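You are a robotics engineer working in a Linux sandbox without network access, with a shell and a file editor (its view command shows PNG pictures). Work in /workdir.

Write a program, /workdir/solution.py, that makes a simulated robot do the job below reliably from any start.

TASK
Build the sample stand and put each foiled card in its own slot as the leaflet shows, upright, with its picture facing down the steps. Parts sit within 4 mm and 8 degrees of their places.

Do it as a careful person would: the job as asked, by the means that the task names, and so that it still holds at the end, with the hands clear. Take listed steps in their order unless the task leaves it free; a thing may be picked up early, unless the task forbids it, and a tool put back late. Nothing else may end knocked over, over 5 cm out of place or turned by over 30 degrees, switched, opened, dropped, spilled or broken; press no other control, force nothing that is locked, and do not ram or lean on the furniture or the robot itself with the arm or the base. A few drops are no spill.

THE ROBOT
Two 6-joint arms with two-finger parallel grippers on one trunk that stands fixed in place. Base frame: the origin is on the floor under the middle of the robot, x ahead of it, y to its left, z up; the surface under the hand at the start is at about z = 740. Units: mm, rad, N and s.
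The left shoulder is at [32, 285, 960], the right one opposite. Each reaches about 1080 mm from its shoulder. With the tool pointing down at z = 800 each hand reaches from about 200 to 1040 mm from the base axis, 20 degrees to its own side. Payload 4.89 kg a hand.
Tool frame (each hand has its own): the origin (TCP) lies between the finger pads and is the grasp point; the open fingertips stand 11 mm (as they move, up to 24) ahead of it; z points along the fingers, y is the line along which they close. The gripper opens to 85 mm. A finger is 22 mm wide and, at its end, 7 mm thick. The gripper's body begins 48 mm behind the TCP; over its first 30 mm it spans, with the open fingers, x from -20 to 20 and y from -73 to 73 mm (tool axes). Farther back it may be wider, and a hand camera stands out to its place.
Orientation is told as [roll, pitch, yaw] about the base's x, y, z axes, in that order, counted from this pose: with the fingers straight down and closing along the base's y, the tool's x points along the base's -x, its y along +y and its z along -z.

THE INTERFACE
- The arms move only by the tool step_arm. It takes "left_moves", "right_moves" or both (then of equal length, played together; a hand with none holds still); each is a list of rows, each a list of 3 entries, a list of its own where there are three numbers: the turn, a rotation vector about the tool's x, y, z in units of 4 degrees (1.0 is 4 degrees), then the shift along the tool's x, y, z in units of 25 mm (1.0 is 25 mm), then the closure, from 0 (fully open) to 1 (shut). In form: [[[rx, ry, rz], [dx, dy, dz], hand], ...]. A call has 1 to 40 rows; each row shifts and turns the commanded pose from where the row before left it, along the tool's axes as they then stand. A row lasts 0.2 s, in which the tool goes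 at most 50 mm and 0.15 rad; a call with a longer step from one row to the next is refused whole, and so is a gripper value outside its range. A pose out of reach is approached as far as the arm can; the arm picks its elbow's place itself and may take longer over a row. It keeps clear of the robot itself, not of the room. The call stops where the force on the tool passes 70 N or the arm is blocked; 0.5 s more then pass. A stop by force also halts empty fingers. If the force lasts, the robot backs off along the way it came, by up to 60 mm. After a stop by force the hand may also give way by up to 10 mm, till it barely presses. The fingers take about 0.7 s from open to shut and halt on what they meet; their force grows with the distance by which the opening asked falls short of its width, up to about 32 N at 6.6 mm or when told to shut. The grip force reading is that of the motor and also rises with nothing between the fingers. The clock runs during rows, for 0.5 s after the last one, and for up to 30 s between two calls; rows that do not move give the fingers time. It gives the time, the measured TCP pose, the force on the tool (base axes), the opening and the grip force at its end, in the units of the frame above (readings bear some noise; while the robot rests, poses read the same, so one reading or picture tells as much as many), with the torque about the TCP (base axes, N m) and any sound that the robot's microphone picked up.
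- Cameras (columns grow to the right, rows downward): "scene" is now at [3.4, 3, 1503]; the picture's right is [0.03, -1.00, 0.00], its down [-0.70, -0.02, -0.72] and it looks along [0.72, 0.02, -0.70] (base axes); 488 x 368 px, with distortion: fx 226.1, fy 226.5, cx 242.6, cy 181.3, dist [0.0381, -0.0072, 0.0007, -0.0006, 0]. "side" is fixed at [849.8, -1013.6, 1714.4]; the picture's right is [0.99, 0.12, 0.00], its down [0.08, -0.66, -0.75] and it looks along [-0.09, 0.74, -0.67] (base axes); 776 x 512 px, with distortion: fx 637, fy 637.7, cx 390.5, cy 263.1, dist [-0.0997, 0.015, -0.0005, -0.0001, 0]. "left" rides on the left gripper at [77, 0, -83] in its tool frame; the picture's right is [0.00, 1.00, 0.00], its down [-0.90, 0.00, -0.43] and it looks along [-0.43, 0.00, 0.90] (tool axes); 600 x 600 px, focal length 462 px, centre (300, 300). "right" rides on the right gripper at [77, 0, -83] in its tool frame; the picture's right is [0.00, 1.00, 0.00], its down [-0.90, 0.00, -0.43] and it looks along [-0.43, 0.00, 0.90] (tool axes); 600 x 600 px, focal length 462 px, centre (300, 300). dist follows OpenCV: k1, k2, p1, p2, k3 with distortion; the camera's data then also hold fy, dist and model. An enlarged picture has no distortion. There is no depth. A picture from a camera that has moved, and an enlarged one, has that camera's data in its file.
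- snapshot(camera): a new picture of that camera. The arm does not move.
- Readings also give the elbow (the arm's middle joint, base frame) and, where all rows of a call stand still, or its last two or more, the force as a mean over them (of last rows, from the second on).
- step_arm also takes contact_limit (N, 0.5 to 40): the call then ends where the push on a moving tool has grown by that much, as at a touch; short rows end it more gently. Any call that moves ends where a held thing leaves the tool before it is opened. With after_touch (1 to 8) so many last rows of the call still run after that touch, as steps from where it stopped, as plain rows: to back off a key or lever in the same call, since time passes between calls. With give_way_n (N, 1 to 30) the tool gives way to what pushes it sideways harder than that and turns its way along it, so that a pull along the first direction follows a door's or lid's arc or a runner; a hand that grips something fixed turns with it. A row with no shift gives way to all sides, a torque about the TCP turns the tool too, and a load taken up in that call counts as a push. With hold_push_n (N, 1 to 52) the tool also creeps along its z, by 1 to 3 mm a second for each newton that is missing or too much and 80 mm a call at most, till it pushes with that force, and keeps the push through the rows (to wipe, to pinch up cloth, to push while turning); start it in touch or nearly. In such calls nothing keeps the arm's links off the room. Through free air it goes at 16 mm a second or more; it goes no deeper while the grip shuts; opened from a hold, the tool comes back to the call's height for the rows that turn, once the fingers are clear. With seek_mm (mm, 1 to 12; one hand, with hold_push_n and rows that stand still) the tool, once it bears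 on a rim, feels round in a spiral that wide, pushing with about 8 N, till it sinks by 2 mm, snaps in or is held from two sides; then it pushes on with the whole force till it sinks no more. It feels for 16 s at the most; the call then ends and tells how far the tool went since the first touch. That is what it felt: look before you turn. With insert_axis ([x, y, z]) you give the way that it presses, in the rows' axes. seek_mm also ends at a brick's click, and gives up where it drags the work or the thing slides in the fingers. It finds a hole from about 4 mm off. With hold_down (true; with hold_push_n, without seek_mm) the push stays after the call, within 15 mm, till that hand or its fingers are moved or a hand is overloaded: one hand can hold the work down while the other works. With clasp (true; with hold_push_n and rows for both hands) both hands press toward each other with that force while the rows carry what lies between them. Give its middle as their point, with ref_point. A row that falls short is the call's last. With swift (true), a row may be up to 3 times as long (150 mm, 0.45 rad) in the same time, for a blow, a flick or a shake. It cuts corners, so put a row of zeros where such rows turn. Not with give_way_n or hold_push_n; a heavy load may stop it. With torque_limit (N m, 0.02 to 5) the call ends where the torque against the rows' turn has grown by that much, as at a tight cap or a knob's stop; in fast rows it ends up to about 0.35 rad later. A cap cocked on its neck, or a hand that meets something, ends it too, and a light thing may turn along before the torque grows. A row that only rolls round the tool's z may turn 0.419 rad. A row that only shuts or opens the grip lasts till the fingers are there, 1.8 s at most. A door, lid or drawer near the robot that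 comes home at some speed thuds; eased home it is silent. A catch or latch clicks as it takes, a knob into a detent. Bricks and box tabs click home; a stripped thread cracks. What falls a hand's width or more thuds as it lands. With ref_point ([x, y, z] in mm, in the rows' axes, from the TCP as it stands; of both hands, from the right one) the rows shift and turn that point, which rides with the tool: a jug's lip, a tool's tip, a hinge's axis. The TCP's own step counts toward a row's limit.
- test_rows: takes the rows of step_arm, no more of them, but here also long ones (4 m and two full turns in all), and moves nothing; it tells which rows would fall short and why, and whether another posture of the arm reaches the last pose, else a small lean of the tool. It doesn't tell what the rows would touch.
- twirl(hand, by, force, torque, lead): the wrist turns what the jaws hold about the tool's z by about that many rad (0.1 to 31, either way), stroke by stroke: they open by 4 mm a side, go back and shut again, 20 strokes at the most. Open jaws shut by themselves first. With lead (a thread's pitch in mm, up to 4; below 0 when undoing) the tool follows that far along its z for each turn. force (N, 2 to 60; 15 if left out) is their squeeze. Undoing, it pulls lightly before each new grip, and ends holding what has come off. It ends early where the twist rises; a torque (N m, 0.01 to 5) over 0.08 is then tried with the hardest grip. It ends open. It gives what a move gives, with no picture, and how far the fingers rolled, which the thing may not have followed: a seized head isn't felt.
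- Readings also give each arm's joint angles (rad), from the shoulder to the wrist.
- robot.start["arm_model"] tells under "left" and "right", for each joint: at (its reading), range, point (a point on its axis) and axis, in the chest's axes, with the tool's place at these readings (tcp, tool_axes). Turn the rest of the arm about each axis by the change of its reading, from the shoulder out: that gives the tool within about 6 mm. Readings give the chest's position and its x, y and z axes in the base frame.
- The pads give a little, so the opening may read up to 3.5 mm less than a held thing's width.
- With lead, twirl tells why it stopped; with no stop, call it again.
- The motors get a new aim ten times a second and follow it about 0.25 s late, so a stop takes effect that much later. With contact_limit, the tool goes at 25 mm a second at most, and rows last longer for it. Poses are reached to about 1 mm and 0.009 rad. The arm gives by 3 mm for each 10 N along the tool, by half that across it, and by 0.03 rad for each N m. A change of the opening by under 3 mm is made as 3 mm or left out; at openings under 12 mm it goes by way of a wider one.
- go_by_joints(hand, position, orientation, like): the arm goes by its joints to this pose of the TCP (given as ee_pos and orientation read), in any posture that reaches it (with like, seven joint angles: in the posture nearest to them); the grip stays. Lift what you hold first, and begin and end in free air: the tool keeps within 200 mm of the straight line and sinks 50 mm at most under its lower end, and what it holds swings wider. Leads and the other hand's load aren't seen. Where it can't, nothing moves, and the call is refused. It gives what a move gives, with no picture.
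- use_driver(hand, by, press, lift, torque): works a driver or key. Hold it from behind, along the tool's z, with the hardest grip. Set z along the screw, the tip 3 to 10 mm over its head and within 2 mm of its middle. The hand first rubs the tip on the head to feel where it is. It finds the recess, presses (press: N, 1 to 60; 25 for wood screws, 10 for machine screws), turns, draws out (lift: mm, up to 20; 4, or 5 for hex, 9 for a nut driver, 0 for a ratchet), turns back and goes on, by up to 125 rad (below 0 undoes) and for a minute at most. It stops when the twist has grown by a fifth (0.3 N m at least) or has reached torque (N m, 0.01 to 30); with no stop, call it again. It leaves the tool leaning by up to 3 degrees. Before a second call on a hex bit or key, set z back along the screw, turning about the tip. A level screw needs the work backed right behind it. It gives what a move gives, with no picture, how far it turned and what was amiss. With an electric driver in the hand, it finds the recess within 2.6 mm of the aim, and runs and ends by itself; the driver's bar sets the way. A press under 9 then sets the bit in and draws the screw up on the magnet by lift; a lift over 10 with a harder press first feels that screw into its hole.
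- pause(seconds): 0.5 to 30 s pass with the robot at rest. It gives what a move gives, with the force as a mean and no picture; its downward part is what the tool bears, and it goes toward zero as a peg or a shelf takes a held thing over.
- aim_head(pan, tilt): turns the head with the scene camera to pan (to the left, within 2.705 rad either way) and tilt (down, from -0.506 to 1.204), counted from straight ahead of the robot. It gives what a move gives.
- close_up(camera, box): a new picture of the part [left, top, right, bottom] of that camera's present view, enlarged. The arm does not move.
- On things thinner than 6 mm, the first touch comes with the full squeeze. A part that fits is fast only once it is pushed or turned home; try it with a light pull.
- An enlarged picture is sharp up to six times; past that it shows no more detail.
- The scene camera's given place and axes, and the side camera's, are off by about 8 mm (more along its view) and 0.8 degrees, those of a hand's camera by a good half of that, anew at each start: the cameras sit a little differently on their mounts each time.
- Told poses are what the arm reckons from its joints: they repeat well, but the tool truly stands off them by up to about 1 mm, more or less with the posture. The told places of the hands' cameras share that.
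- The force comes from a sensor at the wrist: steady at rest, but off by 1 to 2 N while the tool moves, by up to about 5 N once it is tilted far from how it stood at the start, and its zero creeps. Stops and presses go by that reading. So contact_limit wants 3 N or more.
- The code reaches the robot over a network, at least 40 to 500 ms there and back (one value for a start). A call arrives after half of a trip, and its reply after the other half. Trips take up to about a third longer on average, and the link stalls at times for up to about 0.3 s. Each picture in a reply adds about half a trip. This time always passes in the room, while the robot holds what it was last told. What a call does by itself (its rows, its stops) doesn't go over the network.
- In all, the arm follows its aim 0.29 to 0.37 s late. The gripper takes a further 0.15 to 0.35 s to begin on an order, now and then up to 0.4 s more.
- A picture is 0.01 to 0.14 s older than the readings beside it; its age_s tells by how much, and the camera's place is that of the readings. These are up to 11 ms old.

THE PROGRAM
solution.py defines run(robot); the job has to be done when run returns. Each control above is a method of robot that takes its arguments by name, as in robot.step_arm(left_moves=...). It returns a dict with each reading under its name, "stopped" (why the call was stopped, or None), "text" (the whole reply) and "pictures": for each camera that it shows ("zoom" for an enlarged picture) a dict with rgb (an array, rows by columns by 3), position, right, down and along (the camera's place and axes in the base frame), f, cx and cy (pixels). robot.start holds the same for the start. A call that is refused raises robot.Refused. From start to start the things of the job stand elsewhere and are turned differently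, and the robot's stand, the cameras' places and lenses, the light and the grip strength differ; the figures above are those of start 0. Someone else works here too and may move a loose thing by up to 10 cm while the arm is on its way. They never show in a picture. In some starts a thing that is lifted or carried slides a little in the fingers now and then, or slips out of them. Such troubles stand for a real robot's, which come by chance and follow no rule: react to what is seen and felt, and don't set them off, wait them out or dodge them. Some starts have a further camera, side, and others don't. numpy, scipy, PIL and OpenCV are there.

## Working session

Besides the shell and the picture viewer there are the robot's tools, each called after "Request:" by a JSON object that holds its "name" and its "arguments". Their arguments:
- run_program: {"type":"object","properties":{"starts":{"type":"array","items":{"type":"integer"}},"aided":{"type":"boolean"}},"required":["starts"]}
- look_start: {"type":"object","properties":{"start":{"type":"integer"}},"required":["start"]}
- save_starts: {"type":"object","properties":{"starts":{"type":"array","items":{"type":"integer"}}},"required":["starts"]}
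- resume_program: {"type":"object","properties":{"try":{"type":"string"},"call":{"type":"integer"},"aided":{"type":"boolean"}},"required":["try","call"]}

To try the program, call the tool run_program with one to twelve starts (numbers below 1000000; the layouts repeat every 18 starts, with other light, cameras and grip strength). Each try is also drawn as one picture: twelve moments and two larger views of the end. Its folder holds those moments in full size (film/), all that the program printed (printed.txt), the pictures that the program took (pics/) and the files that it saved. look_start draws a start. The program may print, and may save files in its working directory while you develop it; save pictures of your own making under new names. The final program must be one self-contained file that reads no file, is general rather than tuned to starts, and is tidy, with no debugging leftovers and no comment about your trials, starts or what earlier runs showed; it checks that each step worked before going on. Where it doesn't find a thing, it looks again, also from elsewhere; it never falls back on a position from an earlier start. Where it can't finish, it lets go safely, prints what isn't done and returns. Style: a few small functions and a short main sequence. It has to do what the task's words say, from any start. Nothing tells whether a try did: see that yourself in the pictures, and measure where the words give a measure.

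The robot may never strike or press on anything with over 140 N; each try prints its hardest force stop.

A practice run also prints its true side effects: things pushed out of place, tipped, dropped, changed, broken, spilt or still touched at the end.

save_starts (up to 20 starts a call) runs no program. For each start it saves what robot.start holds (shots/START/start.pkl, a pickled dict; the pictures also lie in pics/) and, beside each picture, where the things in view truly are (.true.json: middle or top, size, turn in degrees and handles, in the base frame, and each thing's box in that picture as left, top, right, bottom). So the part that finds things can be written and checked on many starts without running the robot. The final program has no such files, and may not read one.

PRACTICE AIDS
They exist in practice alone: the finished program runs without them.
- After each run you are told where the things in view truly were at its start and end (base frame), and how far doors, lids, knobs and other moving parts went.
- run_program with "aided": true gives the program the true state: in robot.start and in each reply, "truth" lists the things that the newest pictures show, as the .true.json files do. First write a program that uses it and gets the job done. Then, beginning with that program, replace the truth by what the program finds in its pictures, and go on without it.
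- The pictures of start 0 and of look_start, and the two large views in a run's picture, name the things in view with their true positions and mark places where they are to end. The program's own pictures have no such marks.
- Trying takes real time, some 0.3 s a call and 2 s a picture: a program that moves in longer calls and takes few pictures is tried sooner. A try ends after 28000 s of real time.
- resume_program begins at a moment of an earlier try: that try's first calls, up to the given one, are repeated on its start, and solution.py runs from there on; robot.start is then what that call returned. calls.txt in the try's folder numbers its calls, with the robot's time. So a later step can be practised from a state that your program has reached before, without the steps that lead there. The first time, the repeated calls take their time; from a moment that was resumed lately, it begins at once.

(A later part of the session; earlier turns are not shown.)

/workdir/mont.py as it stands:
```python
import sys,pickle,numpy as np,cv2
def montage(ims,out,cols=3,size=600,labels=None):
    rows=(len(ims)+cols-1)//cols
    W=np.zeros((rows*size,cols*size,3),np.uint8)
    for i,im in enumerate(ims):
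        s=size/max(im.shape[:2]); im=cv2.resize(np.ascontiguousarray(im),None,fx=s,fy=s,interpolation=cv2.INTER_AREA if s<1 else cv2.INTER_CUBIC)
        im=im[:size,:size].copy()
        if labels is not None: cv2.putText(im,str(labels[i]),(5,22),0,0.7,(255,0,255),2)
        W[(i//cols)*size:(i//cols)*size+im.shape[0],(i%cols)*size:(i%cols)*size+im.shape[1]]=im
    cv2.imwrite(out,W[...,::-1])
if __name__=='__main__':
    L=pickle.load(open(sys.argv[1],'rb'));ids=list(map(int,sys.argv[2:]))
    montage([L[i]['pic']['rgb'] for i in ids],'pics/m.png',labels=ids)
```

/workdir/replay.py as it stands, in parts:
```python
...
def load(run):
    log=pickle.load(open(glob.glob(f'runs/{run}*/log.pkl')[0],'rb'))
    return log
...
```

```bash
cd /workdir && ls runs | tail -8; head -80 runs/029*/printed.txt; cat devhook.py; cat resumehook.py; cat mkstate.py
```

```text
024_start3020
024_start3023
025_start3017
026_start3017
027_start3017
028_start2022
029_start2021
030_start3020
RESUMED 167 358.9 358.9
   #4 fit(2 views) plinth 0.83 d=-0.45 -0.24 -0.15 -0.12 -0.05 -0.17 | 0.83 0.96 0.96 0.99 1.00 0.99
   SEATED rail of step 1 True 0.91 mm 0.50 deg [769.19 -45.01 799.79]
   SEATED rail of step 2 True 1.23 mm 0.51 deg [812.41 -44.45 825.83]
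   SEATED rail of step 3 True 0.99 mm 0.25 deg [856.83 -44.28 851.68]
   #19 fit(10 views) card 0.68 d=0.04 0.27 0.39 0.32 -0.02 -0.47 | 0.68 0.73 0.89 0.86 0.80 0.91 0.82
   #19 search(10 views) card 0.93 d=-2.19 0.22 0.99 0.14 -0.48 0.04
   #19 search(10 views) card 0.93 d=0.00 -0.00 -0.00 -0.01 -0.00 -0.01
   #19 search(10 views) card 0.78 d=-2.15 0.02 0.55 -2.86 0.44 -0.91
   #19 search(10 views) card 0.78 d=-0.06 -0.08 -0.05 -0.09 0.07 -0.03
   #19 search(10 views) card 0.79 d=2.15 -2.19 -0.83 -0.30 -1.03 -3.02
   #19 search(10 views) card 0.93 d=-0.00 -0.00 0.00 -0.02 -0.00 -0.01
   #19 search(10 views) card 0.80 d=1.97 -0.38 0.61 0.02 0.21 -1.56
   #19 search(10 views) card 0.93 d=-0.00 -0.01 0.00 -0.02 -0.01 -0.03
AGAIN card ('blue', 'wreath') [ 802.72 -247.05  789.51] normal [-1.    0.    0.02] up [0.02 0.   1.  ]
AGAIN card ('cream', 'wreath') [ 903.21 -247.08  790.16] normal [-1.    0.01  0.01] up [ 0.01 -0.    1.  ]
AGAIN card ('blue', 'flower') [ 702.51 -332.98  790.74] normal [-1. -0.  0.] up [ 0. -0.  1.]
AGAIN card ('black', 'flower') [ 752.4  -247.04  790.22] normal [-1.    0.    0.01] up [0.01 0.   1.  ]
AGAIN card ('cream', 'star') [ 853.25 -333.35  789.39] normal [-1.  0.  0.] up [0. 0. 1.]
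AGAIN card ('black', 'star') [ 802.55 -333.03  790.48] normal [-1.    0.    0.01] up [ 0.01 -0.    1.  ]
AGAIN card ('black', 'wreath') [ 702.57 -247.17  790.31] normal [-1.    0.    0.01] up [ 0.01 -0.    1.  ]
AGAIN card ('cream', 'flower') [ 770.11 -214.54  802.3 ] normal [-1.  0.  0.] up [0. 0. 1.]
AGAIN card ('blue', 'star') [722.41 -94.12 767.3 ] normal [ 0.36 -0.02 -0.93] up [-0.93  0.05 -0.37]
AGAIN lacking [] built 5
PLAN card ('cream', 'flower') [ 769.98 -214.67  764.8 ] right tool z [-0. -0. -1.] x [-0. -1.  0.] tips [ 0.  0. 58.] dir [ 0.  0. -1.] spare 161
   #21 fit(1 views) card 0.92 d=-0.14 -0.05 0.06 -0.27 -0.03 0.62
   #23 STOP stopped in row 21 (right hand): touch
   #23 feel went [  0.9  -2.7 -62.9] left 1.66 F [0.0, -0.7, 0.3] T [0.1, 0.0, 0.0] 
   #24 grip 0 -> 2.4  37.7 N  F [0.6, -0.8, -0.2]
   #28 fit(2 views) rail 0.98 d=-0.47 -0.70 0.01 -0.10 0.07 -0.00 | cam 0.00 d=0.02 -0.01 -0.01 0.01 0.03 0.00
   #28 search(2 views) card* 0.82 d=0.37 0.00 0.14 0.01 0.05 -0.00
   #28 fit(2 views) card* 0.83 d=-0.12 0.01 0.26 0.24 -0.02 -0.00 | rail 0.98 d=-0.10 -0.04 0.10 -0.09 0.02 -0.01 | cam 0.00 d=0.01 -0.02 0.04 0.00 0.01 0.00
   #30 feel went [ -1.    0.2 -13.1] left 0.47 F [0.8, -0.9, 0.3] T [0.13, 0.12, 0.01] 
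   #32 fit(3 views) rail 0.94 d=0.02 0.01 0.02 -0.15 -0.04 0.07 | cam 0.00 d=0.02 -0.02 -0.02 0.01 0.03 -0.00
   #32 fit(3 views) card* 0.84 d=0.01 -0.09 -0.01 0.01 -0.02 0.03 | rail 0.93 d=-0.02 -0.04 0.13 -0.12 -0.01 0.01 | cam 0.00 d=-0.01 -0.02 -0.00 0.00 0.00 0.00
   #33 feel went [ 1.3 -0.9 -1.8] left 0.37 F [0.3, -0.8, 0.0] T [0.11, 0.03, 0.01] miss 0.02 | -0.17 -0.47
   #34 feel went [-1.4 -0.1 -2.2] left 0.46 F [0.8, -0.8, -0.2] T [0.12, 0.1, 0.0] miss -0.08 | 0.23 0.54
   #35 feel went [ 1.3 -0.1 -1.7] left 0.44 F [0.8, -0.4, -0.5] T [0.06, 0.11, 0.01] miss -0.18 | -0.28 -0.47
   #36 feel went [-0.1  0.  -5.9] left 0.38 F [1.0, -1.1, 0.1] T [0.15, 0.15, 0.0] miss -0.18 | -0.18 -0.37
   #37 feel went [ 0.   0.3 -8. ] left 1.66 F [0.1, -0.6, 2.7] T [0.06, 0.02, 0.01] miss -0.05 | -0.34 -0.53
   #38 grip 14 -> 14.0  0.1 N  F [0.8, -0.8, 0.0]
   #41 fit(2 views) card 0.76 d=0.06 0.44 -0.58 -0.27 0.13 0.36 | rail 0.87 d=-0.02 -0.30 0.45 -0.08 0.02 -0.07 | cam 0.00 d=0.03 -0.05 -0.04 0.05 0.03 0.01
   SEATED cream flower card of step 1 True 0.52 mm 0.46 deg [769.7   18.22 834.6 ]
PLAN card ('black', 'wreath') [ 702.35 -247.16  752.81] right tool z [-0.01  0.   -1.  ] x [-0. -1. -0.] tips [ 0.  0. 19.] dir [ 0.  0. -1.] spare 246
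   #43 fit(1 views) card 0.74 d=-0.07 0.10 0.09 0.17 -0.04 -0.05
   #45 feel went [ -0.7   0.  -60.7] left 1.12 F [1.0, -0.8, 0.5] T [0.12, 0.13, 0.0] 
   #46 grip 0 -> 2.4  38.2 N  F [1.9, -0.6, -0.1]
   #50 fit(2 views) rail 0.91 d=-0.05 -0.32 -0.09 -0.02 0.09 -0.11 | cam 0.00 d=0.02 -0.03 -0.07 0.05 0.03 0.00
   #50 search(2 views) card* 0.74 d=0.01 0.00 1.36 0.00 0.46 0.00
   #50 fit(2 views) card* 0.91 d=-0.37 0.02 0.04 0.26 -0.01 0.08 | rail 0.95 d=-0.33 -0.11 -0.13 -0.04 0.06 -0.07 | cam 0.00 d=0.05 0.01 -0.06 -0.00 0.02 0.01
   #52 feel went [  0.4   0.3 -14.1] left 0.41 F [0.9, -1.1, 0.1] T [0.15, 0.12, 0.01] 
   #54 fit(3 views) rail 0.91 d=0.17 -0.14 -0.10 -0.07 0.03 0.01 | cam 0.00 d=0.03 -0.04 -0.01 0.05 0.04 -0.00
   #54 fit(3 views) card* 0.87 d=0.07 0.08 -0.25 0.13 0.11 0.03 | rail 0.91 d=-0.12 -0.03 -0.03 -0.06 0.02 -0.01 | cam 0.00 d=0.02 -0.02 -0.01 -0.00 0.01 -0.00
   #55 feel went [ 0.1  1.1 -2. ] left 1.10 F [0.6, -0.6, 0.1] T [0.09, 0.07, 0.0] miss 0.94 | -0.15 -0.41
   #56 feel went [ 0. -1. -2.] left 0.00 F [0.5, -0.5, -0.3] T [0.07, 0.07, -0.01] miss -0.06 | 0.22 -0.02
   #57 feel went [ 0.1  0.1 -2.2] left 0.24 F [1.3, -0.8, 0.1] T [0.12, 0.19, 0.01] miss 0.08 | -0.07 0.07
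   #58 feel went [-0.4 -0.2 -4.4] left 0.46 F [0.8, -0.8, -0.2] T [0.12, 0.11, 0.01] miss -0.12 | 0.27 0.52
   #59 STOP stopped in row 13 (right hand): touch
   #59 feel went [ 0.   0.  -8.2] left 1.89 F [0.5, -1.0, -0.2] T [0.13, 0.07, 0.01] miss -0.12 | 0.27 0.52
   #60 grip 14 -> 14.0  0.2 N  F [0.3, -1.2, -0.6]
   #63 fit(2 views) card 0.71 d=0.04 0.39 -0.61 -0.49 -0.03 0.32 | rail 0.91 d=0.30 0.68 0.58 -0.15 -0.24 0.29 | cam 0.00 d=0.02 -0.05 -0.05 0.04 0.04 -0.02
   SEATED black wreath card of step 1 True 0.67 mm 0.33 deg [ 769.54 -110.01  834.94]
PLAN card ('black', 'star') [ 802.11 -332.96  752.98] right tool z [-0.01  0.13 -0.99] x [-0.   -0.99 -0.13] tips [ 0.  0. 20.] dir [ 0.13  0.   -0.99] spare 167
   #65 fit(1 views) card 0.86 d=-0.26 -0.77 0.09 -0.56 -0.06 -0.28
   #67 feel went [ -0.1   8.6 -62.5] left 0.90 F [0.9, -1.3, -0.7] T [0.18, 0.12, 0.03] 
   #68 grip 0 -> 2.4  38.1 N  F [0.7, -1.1, -0.7]
   #72 fit(2 views) rail 0.93 d=-0.44 -0.49 0.10 0.11 0.05 0.03 | cam 0.00 d=0.02 0.01 -0.01 0.00 0.03 0.00
   #72 search(2 views) card* 0.85 d=-0.15 0.00 0.30 0.00 0.40 0.00
   #72 fit(2 views) card* 0.92 d=-0.09 0.05 0.12 0.26 -0.06 0.07 | rail 0.96 d=-0.08 0.03 0.16 0.08 0.01 -0.01 | cam 0.00 d=0.01 -0.00 -0.04 0.01 0.00 0.00
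   #74 feel went [  0.3   0.  -15. ] left 1.00 F [1.1, -0.5, -0.7] T [0.08, 0.15, 0.04] 
   #76 fit(3 views) rail 0.92 d=0.04 -0.15 -0.05 0.01 0.10 -0.17 | cam 0.00 d=0.02 -0.01 -0.02 0.01 0.03 0.00
   #76 fit(3 views) card* 0.84 d=-0.01 0.08 0.07 0.11 -0.06 0.03 | rail 0.92 d=-0.05 0.01 0.04 0.00 0.01 -0.00 | cam 0.00 d=0.01 -0.00 -0.04 0.00 0.00 0.00
   #77 feel went [-0.1 -0.1 -0.6] left 0.42 F [1.3, -0.6, -0.4] T [0.08, 0.19, 0.04] miss -0.40 | -0.10 -0.16
   #78 feel went [ 0.2  0.9 -3.1] left 0.93 F [0.4, -0.5, 0.1] T [0.05, 0.06, 0.03] miss 0.89 | -0.30 -0.36
   #79 feel went [-1.  -1.  -2.1] left 1.00 F [0.6, -0.2, -0.4] T [0.03, 0.09, 0.02] miss -0.11 | 1.06 0.95
   #80 STOP stopped in row 9 (right hand): touch
   #80 feel went [ 0.2 -0.9 -2.1] left 2.77 F [0.7, -0.4, 0.1] T [0.08, 0.07, 0.03] miss -1.01 | 0.86 0.74
   #84 fit(2 views) rail 0.98 d=-0.15 -0.22 0.05 0.05 -0.07 0.15 | cam 0.00 d=0.02 -0.01 -0.02 0.03 0.04 -0.00
   #84 search(2 views) card* 0.81 d=-0.13 0.00 0.36 0.00 0.32 0.00
   #84 fit(2 views) card* 0.91 d=-0.16 0.02 0.12 0.23 -0.01 0.10 | rail 0.98 d=-0.13 0.01 0.13 0.04 -0.01 0.01 | cam 0.00 d=0.01 -0.00 -0.03 0.01 0.01 0.00

# ================= development harness (not part of the final program) =================
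import pickle as _pickle, time as _time, traceback as _tb
np.set_printoptions(precision=2, suppress=True, linewidth=170)
class _Rec:
    def __init__(s, robot):
        s._r = robot; s.start = robot.start; s.Refused = robot.Refused; s.log = [('start', {}, s._strip(robot.start))]
    def _strip(s, r):
        r = dict(r)
        if 'pictures' in r:
            r['pictures'] = {c: {**p, 'rgb': cv2.imencode('.png', np.ascontiguousarray(p['rgb']), [cv2.IMWRITE_PNG_COMPRESSION, 1])[1]} for c, p in r['pictures'].items()}
        return r
    def __getattr__(s, name):
        f = getattr(s._r, name)
        def call(**k):
            r = f(**k); s.log.append((name, k, s._strip(r)))
            if r.get('stopped'): print('   #%d STOP' % (len(s.log) - 1), r['stopped'].replace('the force on the tool changed by as much as was asked', 'touch').split('; the commanded')[0])
            for line in r['text'].splitlines():
                if any(w in line.lower() for w in ('sound', 'heard', 'thud', 'click', 'seek', 'felt')): print('   #%d' % (len(s.log) - 1), line)
            return r
        return call
def _p(pose):
    return '%s %s' % (pose[:3, 3], Rotation.from_matrix(pose[:3, :3]).as_euler('xyz', degrees=True))
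_fit = fit; _cur = [None]; _FITHOOK = [None]
_quiet = [0]
_search = search
def search(views, things, loose, *a, **k):
    thing = next(iter(loose)); before = thing.pose; _quiet[0] += 1
    try: out = _search(views, things, loose, *a, **k)
    finally: _quiet[0] -= 1
    d = inv(before @ thing.pivot) @ thing.pose @ thing.pivot
    print('   #%d search(%d views) %s%s %.2f d=%s' % (len(_cur[0].log) - 1 if _cur[0] else -1, len(views), thing.shape.name, '*' if thing.holder else '', out, ' '.join('%.2f' % v for v in np.r_[d[:3, 3], spin_of(d)])))
    if _FITHOOK[0]: _FITHOOK[0](views, things, {thing: None}, (), {thing: out})
    return out
_seated = seated
def seated(bench, place, part):
    middle = shift(z=part.shape.size[2] / 2); out = _seated(bench, place, part); d = apart(part.pose @ middle, seat(bench, place) @ middle)
    if d[0] < 20: print('   SEATED', describe(place), out, '%.2f mm %.2f deg' % d, (part.pose @ middle)[:3, 3])
    return out
_turn_to_marks = turn_to_marks
def turn_to_marks(views, part, things):
    before = part.pose; _turn_to_marks(views, part, things)
    if apart(before, part.pose)[1] > 1 and part in things[:-1]: print('   FLIPPED', part.shape.name, part.label, spin_of(inv(before) @ part.pose))
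def fit(views, things, loose, anchors=(), *a, **k):
    if _quiet[0]: return _fit(views, things, loose, anchors, *a, **k)
    before = {t: t.pose for t in loose}
    out = _fit(views, things, loose, anchors, *a, **k)
    txt = []
    for t in loose:
        d = inv(before[t] @ t.pivot) @ t.pose @ t.pivot
        txt.append('%s%s %.2f d=%s' % (t.shape.name if t.shape else 'cam', '*' if t.holder else '', out.get(t, 0), ' '.join('%.2f' % v for v in np.r_[d[:3, 3], spin_of(d)])))
    if len(txt) > 5: txt = txt[:1] + [' '.join('%.2f' % v for v in out.values())]
    print('   #%d fit(%d views)' % (len(_cur[0].log) - 1 if _cur[0] else -1, len(views)), ' | '.join(txt))
    if _FITHOOK[0]: _FITHOOK[0](views, things, loose, anchors, out)
    return out
_survey = survey
def survey(bench):
    _survey(bench)
    if isinstance(bench.robot, _Rec): cv2.imwrite('leaflet.png', bench.watch(apply(bench.board.pose, (260, -110, 170)), 330).rgb[..., ::-1].astype(np.uint8))
    else:
        n = len(bench.robot.log)
        if bench.robot.all[n][0] == 'close_up': bench.robot.close_up()
    for h in bench.hands: print('SURVEY mount', h.name, _p(inv(HAND_CAMERA) @ h.mount.pose))
    print('SURVEY head', _p(bench.head))
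    for t in bench.things: print('SURVEY', t.shape.name, t.label, _p(t.pose))
_look_again = look_again
def look_again(bench):
    _look_again(bench)
    for t in bench.loose(CHEEK, RAIL, CARD): print('AGAIN', t.shape.name, t.label, apply(t.pose, t.shape.middle), 'normal', t.pose[:3, 1], 'up', t.pose[:3, 2])
    print('AGAIN lacking', [l or s.name for s, l in lacking(bench)], 'built', len(bench.built))
def _h(hold): return 'tips %s dir %s' % (np.round(apply(hold, (0, 0, 24))), hold[:3, 2])
_pick = pick
def pick(bench, part, hand, hold, tool):
    print('PLAN', part.shape.name, part.label, part.pose[:3, 3], hand.name, 'tool z', tool[:3, 2], 'x', tool[:3, 0], _h(hold), 'spare %.0f' % hand.spare(tool))
    _pick(bench, part, hand, hold, tool)
_scoop = scoop
def scoop(bench, part, hand, hold, tool):
    print('PLAN', part.shape.name, part.label, 'SCOOP', hand.name, 'tool z', tool[:3, 2], 'x', tool[:3, 0], _h(hold), 'spare %.0f' % hand.spare(tool), tool[:3, 3])
    _scoop(bench, part, hand, hold, tool)
_slide = slide
def slide(bench, card):
    a = _p(card.pose @ shift(*CARD.middle)); out = _slide(bench, card); print('SLID', out, a, '->', _p(card.pose @ shift(*CARD.middle)), 'up', card.pose[:3, 2])
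    return out
_hand_over = hand_over
def hand_over(bench, part, taker, hold):
    print('HANDOVER from', _h(inv(part.pose)), 'to', taker.name, _h(hold))
    _hand_over(bench, part, taker, hold)
_feel = Bench.feel
def feel(self, hand, pose, *a, **k):
    z0 = hand.pose[:3, 3]; out = _feel(self, hand, pose, *a, **k); r = [l[2] for l in _cur[0].log if l[0] == 'step_arm'][-1]
    print('   #%d feel went %s left %.2f F %s T %s' % (len(_cur[0].log) - 1, hand.pose[:3, 3] - z0, out, r[hand.name + '_contact_force'], r[hand.name + '_torque']), _miss())
    return out
Bench.feel = feel
_grip = Bench.grip
def grip(self, hand, opening):
    _grip(self, hand, opening); r = [l[2] for l in _cur[0].log if l[0] == 'step_arm'][-1]
    print('   #%d grip %.0f -> %.1f  %.1f N  F %s' % (len(_cur[0].log) - 1, opening, hand.opening, r[hand.name + '_gripper_force'], r[hand.name + '_contact_force']))
Bench.grip = grip
_nudged = nudged
def nudged(hand, part, goal):
    feet = [(x * min(part.shape.size[0] / 2, PEG_SPAN), 0, 0) for x in (-1, 1)]
    _last[:] = hand, part, goal, feet
    return _nudged(hand, part, goal)
_last = []
def _miss():
    if not _last or not _last[1].holder: return ''
    hand, part, goal, feet = _last
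    m = apply(inv(goal) @ part.world(), feet) - feet
    return 'miss %.2f | %.2f %.2f' % (m[0, 0], m[0, 1], m[1, 1])
_run = run
def run(robot):
    rec = _cur[0] = _Rec(robot); t0 = _time.process_time()
    try: _run(rec)
    except Exception: print(_tb.format_exc())
    finally:
        print('\n' * 3 + ' ' * 2000 + '\ncpu', round(_time.process_time() - t0, 1), 'calls', len(rec.log))
        _pickle.dump(rec.log, open('log.pkl', 'wb'))
_init = Bench.__init__
def _pick_state(start):
    return min(_STATES, key=lambda s: norm(s['at'] - np.r_[start['left_ee_pos'], start['right_ee_pos']]) + 0.1 * abs(s['t'] - start['t']))
def _resume(self, robot):
    _STATE = _pick_state(robot.start); print('RESUMED', _STATE['N'], _STATE['t'], robot.start['t'])
    sc = dict(_STATE['scene']); sc['rgb'] = np.zeros(sc.pop('shape'), np.uint8)
    robot.start = {**robot.start, **_STATE['start'], 'pictures': {'scene': sc}}
    _init(self, robot)
    shapes = {s.name: s for s in (BOARD, PLINTH, CHEEK, RAIL, CARD)}
    for d in _STATE['things']:
        t = Thing(shapes[d['shape']], d['pose'], getattr(self, d['holder']) if d['holder'] else None)
        t.pivot, t.label, t.origin, t.grasped = d['pivot'] if d['pivot'].ndim == 2 else np.eye(4), d['label'], d['origin'], d['grasped']
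        self.things.append(t)
    self.board, self.plinth = self.things[:2]
    self.built = {(shapes[p[0]], *p[1:]): self.things[i] for p, i in _STATE['built'].items()}
    self.head, self.surveyed = _STATE['head'], True
    for h, m, c in zip(self.hands, _STATE['mounts'], _STATE['closures']): h.mount.pose, h.closure = m, c
    self.focus = max(self.hands, key=lambda h: apart(h.pose, h.home)[0]).pose[:2, 3]
Bench.__init__ = _resume
"""mkstate.py RUN N [exp file]: solution.py that resumes with the bench state after call N"""
import sys,base64,io,contextlib
from replay import *
def state(run,N):
    d=glob.glob(f'runs/{run}*')[0]
    G=module(open(d+'/solution.py').read());log=load(run)
    off=G['_pick_state'](log[0][2])['N'] if '_STATES' in G else 0
    rb=Replay(log,N-off);G['_cur'][0]=rb;B=[]
    init=G['Bench'].__init__
    def grab(s,r): init(s,r);B.append(s)
    G['Bench'].__init__=grab
    with contextlib.redirect_stdout(io.StringIO()):
        try:G['_run'](rb)
        except End:pass
    b=B[0];assert len(rb.log)-1==N-off,len(rb.log)
    T=lambda t:dict(shape=t.shape.name,pose=t.pose,holder=t.holder.name if t.holder else None,pivot=t.pivot,label=t.label,origin=t.origin,grasped=t.grasped)
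    st=rb.start;sc={k:v for k,v in st['pictures']['scene'].items() if k!='rgb'};sc['shape']=st['pictures']['scene']['rgb'].shape
    return dict(N=N,t=[l[2]['t'] for l in rb.log if 't' in l[2]][-1],at=np.r_[b.left.pose[:3,3],b.right.pose[:3,3]],things=[T(t) for t in b.things],built={(p[0].name,*p[1:]):b.things.index(t) for p,t in b.built.items()},head=b.head,
        mounts=[h.mount.pose for h in b.hands],closures=[h.closure for h in b.hands],scene=sc,start={k:st[k] for k in('arm_model','chest position')})
def cached(run,N):
    import os
    f=f'states/{run}_{N}.pkl';os.makedirs('states',exist_ok=True)
    if not os.path.exists(f): pickle.dump(state(run,int(N)),open(f,'wb'))
    return pickle.load(open(f,'rb'))
if __name__=='__main__':
    S=[cached(*a.split(':')) for a in sys.argv[1:] if ':' in a]
    for s in S: print(s['N'],'t',s['t'],'built',len(s['built']),'held',[t['shape'] for t in s['things'] if t['holder']])
    src=open('core.py').read()+open('devhook.py').read()+'\n_STATES = _pickle.loads(%r)\n'%pickle.dumps(S)+open('resumehook.py').read()
    for a in sys.argv[1:]:
        if a.endswith('.py'): src+=open(a).read()
    open('solution.py','w').write(src)
```

```bash
cd /workdir && ls runs/029*/ runs/029*/film; sed -n 160,260p runs/029*/calls.txt | cut -c1-200
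```

```text
runs/029_start2021/:
calls.txt
film
film.png
log.pkl
pics
printed.txt
solution.py

runs/029_start2021/film:
00_0s.png
01_82s.png
02_180s.png
03_288s.png
04_468s.png
05_731s.png
06_1186s.png
07_1485s.png
08_1859s.png
09_2293s.png
10_3140s.png
11_3630s.png
160 343.6 s step_arm
161 343.8 s snapshot
162 345.2 s step_arm
163 350.4 s step_arm
164 352.1 s step_arm
165 354.0 s step_arm
166 357.6 s step_arm
167 358.9 s step_arm
168 363.0 s step_arm
169 363.1 s snapshot
170 367.2 s step_arm
171 367.3 s close_up
172 370.9 s step_arm
173 371.0 s snapshot
174 373.2 s step_arm
175 373.3 s snapshot
176 377.6 s step_arm
177 377.7 s snapshot
178 381.9 s step_arm
179 382.1 s snapshot
180 386.3 s step_arm
181 386.4 s snapshot
182 390.6 s step_arm
183 390.7 s snapshot
184 395.1 s step_arm
185 395.2 s close_up
186 395.4 s close_up
187 420.1 s step_arm
188 420.2 s snapshot
189 421.6 s step_arm
190 426.9 s step_arm
191 428.4 s step_arm
192 430.3 s step_arm
193 433.3 s step_arm
194 433.4 s snapshot
195 433.6 s close_up
196 436.4 s step_arm
197 437.9 s step_arm
198 438.0 s snapshot
199 438.2 s close_up
200 439.4 s step_arm
201 440.3 s step_arm
202 441.2 s step_arm
203 444.4 s step_arm
204 447.7 s step_arm
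205 449.2 s step_arm
206 451.3 s step_arm
207 451.5 s snapshot
208 451.6 s close_up
209 455.8 s step_arm
210 455.9 s snapshot
211 457.3 s step_arm
212 462.2 s step_arm
213 463.8 s step_arm
214 465.7 s step_arm
215 468.4 s step_arm
216 468.5 s snapshot
217 468.7 s close_up
218 471.4 s step_arm
219 472.9 s step_arm
220 473.0 s snapshot
221 473.2 s close_up
222 474.4 s step_arm
223 475.3 s step_arm
224 476.2 s step_arm
225 478.8 s step_arm
226 481.9 s step_arm
227 483.6 s step_arm
228 485.8 s step_arm
229 485.9 s snapshot
230 486.1 s close_up
231 489.8 s step_arm
232 489.9 s snapshot
233 491.6 s step_arm
234 496.5 s step_arm
235 498.0 s step_arm
236 499.9 s step_arm
237 503.9 s step_arm
238 504.0 s snapshot
239 504.2 s close_up
240 506.8 s step_arm
241 508.3 s step_arm
242 508.4 s snapshot
243 508.6 s close_up
244 509.7 s step_arm
245 510.6 s step_arm
246 511.6 s step_arm
247 514.0 s step_arm
248 516.2 s step_arm
249 517.9 s step_arm
250 518.0 s snapshot
251 518.1 s close_up
252 520.9 s step_arm
253 522.4 s step_arm
254 522.5 s snapshot
255 522.7 s close_up
256 523.8 s step_arm
257 524.7 s step_arm
258 525.6 s step_arm
259 528.6 s step_arm
260 531.6 s step_arm
```

```bash
cd /workdir && grep -nE "SLID|Setback|AGAIN card \('blue', 'star'\)|SCOOP|HANDOVER|Not done|lacking" runs/029*/printed.txt | cut -c1-220 | head -90
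```

```text
23:AGAIN card ('blue', 'star') [722.41 -94.12 767.3 ] normal [ 0.36 -0.02 -0.93] up [-0.93  0.05 -0.37]
24:AGAIN lacking [] built 5
188:SLID True [722.41 -94.12 767.3 ] [-111.43    0.08   86.96] -> [654.23 -94.1  767.3 ] [-111.41    0.11   89.95] up [-0.93  0.   -0.37]
205:AGAIN card ('blue', 'star') [722.05 -94.05 767.24] normal [ 0.36 -0.01 -0.93] up [-0.93  0.04 -0.36]
206:AGAIN lacking [] built 13
210:SLID True [722.05 -94.05 767.24] [-111.22   -0.24   87.53] -> [654.23 -94.03 767.24] [-111.2    -0.21   90.08] up [-0.93  0.   -0.36]
227:AGAIN card ('blue', 'star') [721.88 -93.9  767.44] normal [ 0.36 -0.02 -0.93] up [-0.93  0.04 -0.36]
228:AGAIN lacking [] built 13
232:SLID True [721.88 -93.9  767.44] [-111.12    0.17   87.58] -> [654.23 -93.88 767.44] [-111.1     0.2    89.92] up [-0.93  0.   -0.36]
249:AGAIN card ('blue', 'star') [721.82 -93.85 767.13] normal [ 0.36 -0.02 -0.93] up [-0.93  0.04 -0.36]
250:AGAIN lacking [] built 13
254:SLID True [721.82 -93.85 767.13] [-111.03    0.29   87.7 ] -> [654.23 -93.83 767.13] [-111.01    0.32   89.87] up [-0.93  0.   -0.36]
271:AGAIN card ('blue', 'star') [721.31 -93.9  767.31] normal [ 0.36 -0.01 -0.93] up [-0.93  0.03 -0.36]
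272:AGAIN lacking [] built 13
276:SLID True [721.31 -93.9  767.31] [-111.09   -0.35   88.12] -> [654.23 -93.89 767.31] [-111.07   -0.32   90.12] up [-0.93  0.   -0.36]
293:AGAIN card ('blue', 'star') [721.22 -93.85 767.09] normal [ 0.36 -0.02 -0.93] up [-0.93  0.03 -0.36]
294:AGAIN lacking [] built 13
298:SLID True [721.22 -93.85 767.09] [-111.04    0.45   88.03] -> [654.23 -93.83 767.09] [-111.02    0.48   89.81] up [-0.93  0.   -0.36]
315:AGAIN card ('blue', 'star') [721.28 -93.52 767.14] normal [ 0.36 -0.02 -0.93] up [-0.93  0.03 -0.36]
316:AGAIN lacking [] built 13
320:SLID True [721.28 -93.52 767.14] [-110.95    0.39   88.14] -> [654.23 -93.5  767.14] [-110.93    0.42   89.83] up [-0.93  0.   -0.36]
337:AGAIN card ('blue', 'star') [721.16 -93.5  766.95] normal [ 0.36 -0.01 -0.93] up [-0.93  0.03 -0.36]
338:AGAIN lacking [] built 13
342:SLID True [721.16 -93.5  766.95] [-110.85    0.1    88.39] -> [654.23 -93.48 766.95] [-110.83    0.13   89.95] up [-0.93  0.   -0.36]
359:AGAIN card ('blue', 'star') [720.9  -93.35 766.96] normal [ 0.35 -0.01 -0.93] up [-0.93  0.02 -0.35]
360:AGAIN lacking [] built 13
364:SLID True [720.9  -93.35 766.96] [-110.77    0.06   88.58] -> [654.23 -93.34 766.96] [-110.75    0.09   89.96] up [-0.94  0.   -0.35]
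381:AGAIN card ('blue', 'star') [720.91 -93.43 766.74] normal [ 0.35 -0.02 -0.93] up [-0.93  0.02 -0.36]
382:AGAIN lacking [] built 13
386:SLID True [720.91 -93.43 766.74] [-110.8     0.59   88.38] -> [654.23 -93.41 766.74] [-110.78    0.62   89.76] up [-0.93  0.   -0.35]
403:AGAIN card ('blue', 'star') [720.48 -93.26 766.95] normal [ 0.35 -0.01 -0.93] up [-0.93  0.02 -0.35]
404:AGAIN lacking [] built 13
405:Setback: the blue star card of step 1 is not in sight or out of reach.
416:AGAIN card ('blue', 'star') [720.32 -93.32 767.11] normal [ 0.36 -0.02 -0.93] up [-0.93  0.02 -0.36]
417:AGAIN lacking [] built 13
421:SLID True [720.32 -93.32 767.11] [-110.87    0.5    88.51] -> [654.23 -93.3  767.11] [-110.85    0.53   89.79] up [-0.93  0.   -0.36]
438:AGAIN card ('blue', 'star') [720.57 -93.21 766.73] normal [ 0.35 -0.02 -0.94] up [-0.94  0.02 -0.35]
439:AGAIN lacking [] built 13
443:SLID True [720.57 -93.21 766.73] [-110.71    0.53   88.65] -> [654.23 -93.2  766.73] [-110.69    0.55   89.79] up [-0.94  0.   -0.35]
460:AGAIN card ('blue', 'star') [720.42 -93.08 766.88] normal [ 0.36 -0.02 -0.93] up [-0.93  0.02 -0.36]
461:AGAIN lacking [] built 13
465:SLID True [720.42 -93.08 766.88] [-111.03    0.48   88.68] -> [654.23 -93.06 766.88] [-111.01    0.51   89.8 ] up [-0.93  0.   -0.36]
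482:AGAIN card ('blue', 'star') [720.26 -92.92 766.78] normal [ 0.35 -0.02 -0.94] up [-0.93  0.02 -0.35]
483:AGAIN lacking [] built 13
487:SLID True [720.26 -92.92 766.78] [-110.75    0.59   88.72] -> [654.23 -92.9  766.78] [-110.73    0.62   89.76] up [-0.94  0.   -0.35]
504:AGAIN card ('blue', 'star') [720.12 -92.93 766.7 ] normal [ 0.35 -0.02 -0.94] up [-0.94  0.02 -0.35]
505:AGAIN lacking [] built 13
509:SLID True [720.12 -92.93 766.7 ] [-110.56    0.81   88.57] -> [654.23 -92.92 766.7 ] [-110.54    0.84   89.68] up [-0.94  0.   -0.35]
526:AGAIN card ('blue', 'star') [719.98 -92.67 766.79] normal [ 0.35 -0.02 -0.94] up [-0.94  0.02 -0.35]
527:AGAIN lacking [] built 13
531:SLID True [719.98 -92.67 766.79] [-110.68    0.72   88.77] -> [654.23 -92.66 766.79] [-110.66    0.74   89.72] up [-0.94  0.   -0.35]
548:AGAIN card ('blue', 'star') [719.86 -92.82 766.78] normal [ 0.35 -0.02 -0.94] up [-0.94  0.01 -0.35]
549:AGAIN lacking [] built 13
553:SLID True [719.86 -92.82 766.78] [-110.46    0.69   88.84] -> [654.23 -92.8  766.78] [-110.44    0.72   89.73] up [-0.94  0.   -0.35]
570:AGAIN card ('blue', 'star') [719.66 -92.88 766.8 ] normal [ 0.35 -0.01 -0.94] up [-0.94  0.01 -0.35]
571:AGAIN lacking [] built 13
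575:SLID True [719.66 -92.88 766.8 ] [-110.52    0.43   89.08] -> [654.23 -92.87 766.8 ] [-110.5     0.46   89.82] up [-0.94  0.   -0.35]
592:AGAIN card ('blue', 'star') [720.04 -92.77 766.39] normal [ 0.35 -0.02 -0.94] up [-0.94  0.01 -0.35]
593:AGAIN lacking [] built 13
597:SLID True [720.04 -92.77 766.39] [-110.65    0.8    88.9 ] -> [654.23 -92.76 766.39] [-110.63    0.83   89.68] up [-0.94  0.   -0.35]
614:AGAIN card ('blue', 'star') [719.61 -92.47 766.43] normal [ 0.35 -0.02 -0.94] up [-0.94  0.01 -0.35]
615:AGAIN lacking [] built 13
619:SLID True [719.61 -92.47 766.43] [-110.29    0.68   89.2 ] -> [654.23 -92.45 766.43] [-110.27    0.71   89.73] up [-0.94  0.   -0.35]
636:AGAIN card ('blue', 'star') [719.6  -92.63 766.51] normal [ 0.35 -0.02 -0.94] up [-0.94  0.01 -0.35]
637:AGAIN lacking [] built 13
638:Setback: the blue star card of step 1 is not in sight or out of reach.
649:AGAIN card ('blue', 'star') [719.3  -92.35 766.68] normal [ 0.35 -0.02 -0.94] up [-0.94  0.01 -0.35]
650:AGAIN lacking [] built 13
654:SLID True [719.3  -92.35 766.68] [-110.54    0.85   89.15] -> [654.23 -92.33 766.68] [-110.52    0.88   89.67] up [-0.94  0.   -0.35]
671:AGAIN card ('blue', 'star') [719.55 -92.58 766.21] normal [ 0.35 -0.01 -0.94] up [-0.94  0.01 -0.35]
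672:AGAIN lacking [] built 13
676:SLID True [719.55 -92.58 766.21] [-110.19    0.37   89.39] -> [654.23 -92.57 766.21] [-110.17    0.4    89.85] up [-0.94  0.   -0.34]
693:AGAIN card ('blue', 'star') [719.21 -92.47 766.57] normal [ 0.35 -0.02 -0.94] up [-0.94  0.01 -0.35]
694:AGAIN lacking [] built 13
698:SLID True [719.21 -92.47 766.57] [-110.48    0.66   89.31] -> [654.23 -92.45 766.57] [-110.46    0.69   89.74] up [-0.94  0.   -0.35]
715:AGAIN card ('blue', 'star') [719.22 -92.25 766.42] normal [ 0.35 -0.02 -0.94] up [-0.94  0.   -0.35]
716:AGAIN lacking [] built 13
720:SLID True [719.22 -92.25 766.42] [-110.26    0.98   89.38] -> [654.23 -92.24 766.42] [-110.24    1.01   89.63] up [-0.94  0.   -0.35]
737:AGAIN card ('blue', 'star') [718.81 -92.15 766.58] normal [ 0.35 -0.02 -0.94] up [-0.94  0.   -0.35]
738:AGAIN lacking [] built 13
742:SLID True [718.81 -92.15 766.58] [-110.38    1.02   89.38] -> [654.23 -92.13 766.58] [-110.36    1.04   89.61] up [-0.94  0.   -0.35]
759:AGAIN card ('blue', 'star') [718.72 -92.14 766.47] normal [ 0.34 -0.02 -0.94] up [-0.94  0.   -0.34]
760:AGAIN lacking [] built 13
764:SLID True [718.72 -92.14 766.47] [-110.11    1.02   89.41] -> [654.23 -92.12 766.47] [-110.09    1.05   89.61] up [-0.94  0.   -0.34]
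781:AGAIN card ('blue', 'star') [718.71 -92.25 766.47] normal [ 0.35 -0.01 -0.94] up [-0.94  0.   -0.35]
782:AGAIN lacking [] built 13
786:SLID True [718.71 -92.25 766.47] [-110.3     0.48   89.67] -> [654.23 -92.23 766.47] [-110.28    0.51   89.81] up [-0.94  0.   -0.35]
803:AGAIN card ('blue', 'star') [718.81 -91.95 766.33] normal [ 0.34 -0.02 -0.94] up [-0.94  0.   -0.34]
804:AGAIN lacking [] built 13
808:SLID True [718.81 -91.95 766.33] [-109.95    1.1    89.57] -> [654.23 -91.93 766.33] [-109.93    1.12   89.59] up [-0.94  0.   -0.34]
```

View /workdir/runs/029_start2021/film.png

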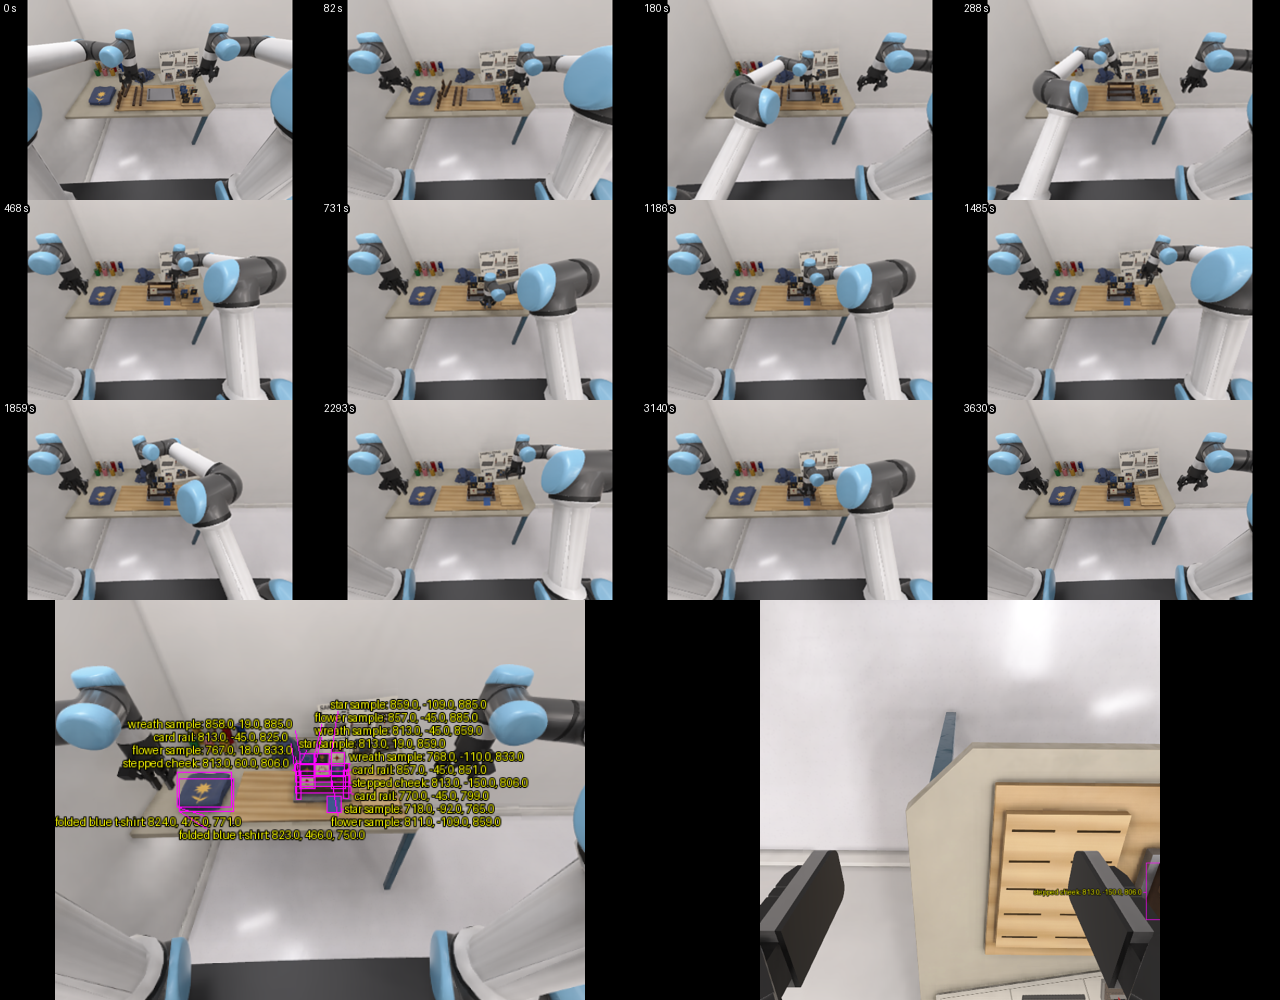

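```bash
cd /workdir && sed -n 183,190p runs/029*/printed.txt | cut -c1-220; sed -n 206,211p runs/029*/printed.txt | cut -c1-220; cat replay.py; python3 - <<'E'
import pickle,glob,numpy as np
log=pickle.load(open(glob.glob('runs/029*')[0]+'/log.pkl','rb'))
for i,(n,k,r) in enumerate(log):
    if n=='step_arm' and 'hold_push_n' in k:
        for j in range(i-3,i+2):
            n2,k2,r2=log[j]
            print(j,n2,{a:(len(b) if isinstance(b,list) else b) for a,b in k2.items()},r2['t'],r2['right_ee_pos'],r2['right_orientation'],r2['right_contact_force'],r2['right_torque'],r2['right_gripper_width'],r2['stopped'])
        print(r['text'][:1500])
        break
E
```

```text
   #207 fit(2 views) card 0.65 d=0.44 0.20 0.32 -0.17 0.14 -0.21 | rail 0.93 d=0.09 -0.00 0.07 -0.04 -0.09 0.10 | cam 0.00 d=0.04 -0.00 -0.00 0.02 0.03 0.01
   SEATED cream star card of step 3 True 1.05 mm 0.27 deg [ 856.55 -109.27  887.65]
   #209 feel went [ -0.1   0.7 -37. ] left 0.40 F [0.5, -0.8, 0.1] T [0.12, 0.08, -0.01] 
   #210 STOP stopped in row 7 (right hand): touch
   #210 feel went [ 0.5  0.2 -4. ] left 18.66 F [0.3, -1.0, 0.8] T [0.15, 0.12, -0.01] 
SLID True [722.41 -94.12 767.3 ] [-111.43    0.08   86.96] -> [654.23 -94.1  767.3 ] [-111.41    0.11   89.95] up [-0.93  0.   -0.37]
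   #216 fit(2 views) plinth 0.82 d=-0.18 -0.15 -0.09 -0.03 0.12 0.00 | 0.82 0.96 0.99 0.98 0.99 0.99 1.00 0.83 0.94 0.99 1.00 0.89 1.00 0.90
   SEATED cream flower card of step 1 True 2.38 mm 3.06 deg [766.57  18.5  834.53]
AGAIN lacking [] built 13
   #233 feel went [  0.2   1.  -36.1] left 0.67 F [0.9, -1.0, -0.8] T [0.14, 0.15, -0.01] 
   #234 STOP stopped in row 8 (right hand): touch
   #234 feel went [-0.2  0.1 -4.1] left 18.52 F [0.2, -0.7, 0.9] T [0.12, 0.11, 0.0] 
SLID True [722.05 -94.05 767.24] [-111.22   -0.24   87.53] -> [654.23 -94.03 767.24] [-111.2    -0.21   90.08] up [-0.93  0.   -0.36]
   #240 fit(2 views) plinth 0.81 d=0.16 0.24 0.10 -0.02 0.18 0.02 | 0.81 0.95 0.98 0.97 1.00 1.00 1.00 0.86 0.91 0.99 1.00 0.91 0.99 0.86
"""replay.py RUN [fit numbers to draw]: runs core.py on the recorded replies"""
import sys,pickle,glob,numpy as np,cv2
from mont import montage
class End(BaseException): pass
def load(run):
    log=pickle.load(open(glob.glob(f'runs/{run}*/log.pkl')[0],'rb'))
    return log
def dec(r):
    r=dict(r)
    if 'pictures' in r: r['pictures']={c:{**p,'rgb':cv2.imdecode(p['rgb'],1)} for c,p in r['pictures'].items()}
    return r
class Replay:
    Refused=ValueError
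    def __init__(s,log,stop=10**9): s.all=log;s.log=[log[0]];s.start=dec(log[0][2]);s.stop=stop
    def __getattr__(s,name):
        def call(**k):
            i=len(s.log)
            if i>=len(s.all) or i>s.stop or s.all[i][0]!=name: print('replay ends at',i,name);raise End
            s.log.append(s.all[i]);return dec(s.all[i][2])
        return call
def module(src=None):
    G={};exec(compile(src or open('core.py').read()+open('devhook.py').read(),'core','exec'),G);return G
def overlay(G,view,things,show=None,k=1.5):
    im=cv2.resize(view.rgb.astype(np.uint8),None,fx=k,fy=k,interpolation=cv2.INTER_CUBIC)
    sight=G['clear_edges'](view,things)
    for t in things:
        if len(sight[t])==0 or (show is not None and t not in show):continue
        _,px,_=G['edge_lines'](view,t,sight[t]);m=G['match_edges'](view,t,sight[t],0)
        ok=set(m[0][abs(G['edge_terms'](view,t,m,[])[0])<1])
        for i,u in zip(sight[t],px):
            cv2.circle(im,tuple((((u+.5)*k-.5)*16).astype(int).tolist()),14,(0,255,0) if i in ok else (255,0,0),-1,cv2.LINE_AA,4)
    return im
if __name__=='__main__':
    own='-own' in sys.argv
    args=[a for a in sys.argv[1:] if a!='-own']
    G=module(open(glob.glob(f'runs/{args[0]}*/solution.py')[0]).read() if own else None);want=list(map(int,args[1:]));ims={}
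    rb=Replay(load(args[0]),max(want) if want else 10**9);G['_cur'][0]=rb
    def hook(views,things,loose,anchors,out):
        n=len(rb.log)-1
        if n in want: ims[n]=[overlay(G,v,things,list(out)) for v in views]
    G['_FITHOOK'][0]=hook
    try:G['_run'](rb)
    except End:pass
    finally:
        if ims: montage([i for n in ims for i in ims[n]],'pics/m.png',min(3,sum(map(len,ims.values()))),660,[n for n in ims for i in ims[n]])
208 step_arm {'right_moves': 19} 722.3 [722.6, -95.0, 837.2] [0.0, 0.002, -0.05] [0.7, -0.7, -0.2] [0.11, 0.11, 0.0] 30.1 None
209 step_arm {'right_moves': 10, 'contact_limit': 3.5} 725.0 [722.5, -94.3, 800.2] [0.0, -0.005, -0.051] [0.5, -0.8, 0.1] [0.12, 0.08, -0.01] 30.1 None
210 step_arm {'right_moves': 23, 'contact_limit': 3.5} 727.2 [723.0, -94.1, 796.2] [0.0, -0.005, -0.051] [0.3, -1.0, 0.8] [0.15, 0.12, -0.01] 30.1 stopped in row 7 (right hand): the force on the tool changed by as much as was asked; the commanded pose now lies on the row's line, as far along as the tool got
211 step_arm {'right_moves': 17, 'hold_push_n': 5} 731.3 [655.4, -93.7, 776.1] [0.004, -0.005, 0.002] [3.7, -0.7, 4.5] [0.1, 0.11, 0.04] 30.1 None
212 step_arm {'right_moves': 9} 733.8 [653.4, -93.7, 807.7] [0.003, 0.005, 0.002] [1.0, -0.2, -0.6] [0.03, 0.15, -0.04] 30.1 None
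t: 731.3
left_ee_pos: [559.1, 430.1, 1028.1]
left_orientation: [-0.007, -0.003, 0.0]
left_contact_force: [0.7, 0.3, -0.4]
left_torque: [-0.03, 0.1, 0.02]
left_gripper_width: 29.0
left_gripper_force: 0.1
left_joint angles: [-0.295, 0.012, 0.0, 1.857, 1.871, 1.564, -0.295]
left_elbow: [66.9, 415.0, 1385.0]
right_ee_pos: [655.4, -93.7, 776.1]
right_orientation: [0.004, -0.005, 0.002]
right_contact_force: [3.7, -0.7, 4.5]
right_torque: [0.1, 0.11, 0.04]
right_gripper_width: 30.1
right_gripper_force: 0.5
right_joint angles: [0.302, 0.707, 0.0, 1.609, 2.321, 1.569, 0.302]
right_elbow: [321.0, -331.1, 1282.8]
right joints allow a turn about the tool's z of: [2.618, -3.316]
chest position: [-0.1, 0.1, 960.1]
chest axes: [[1.0, 0.0, 0.0], [0.0, 1.0, 0.0], [0.0, 0.0, 1.0]]
head pan, tilt: [-0.021, 0.768]
```

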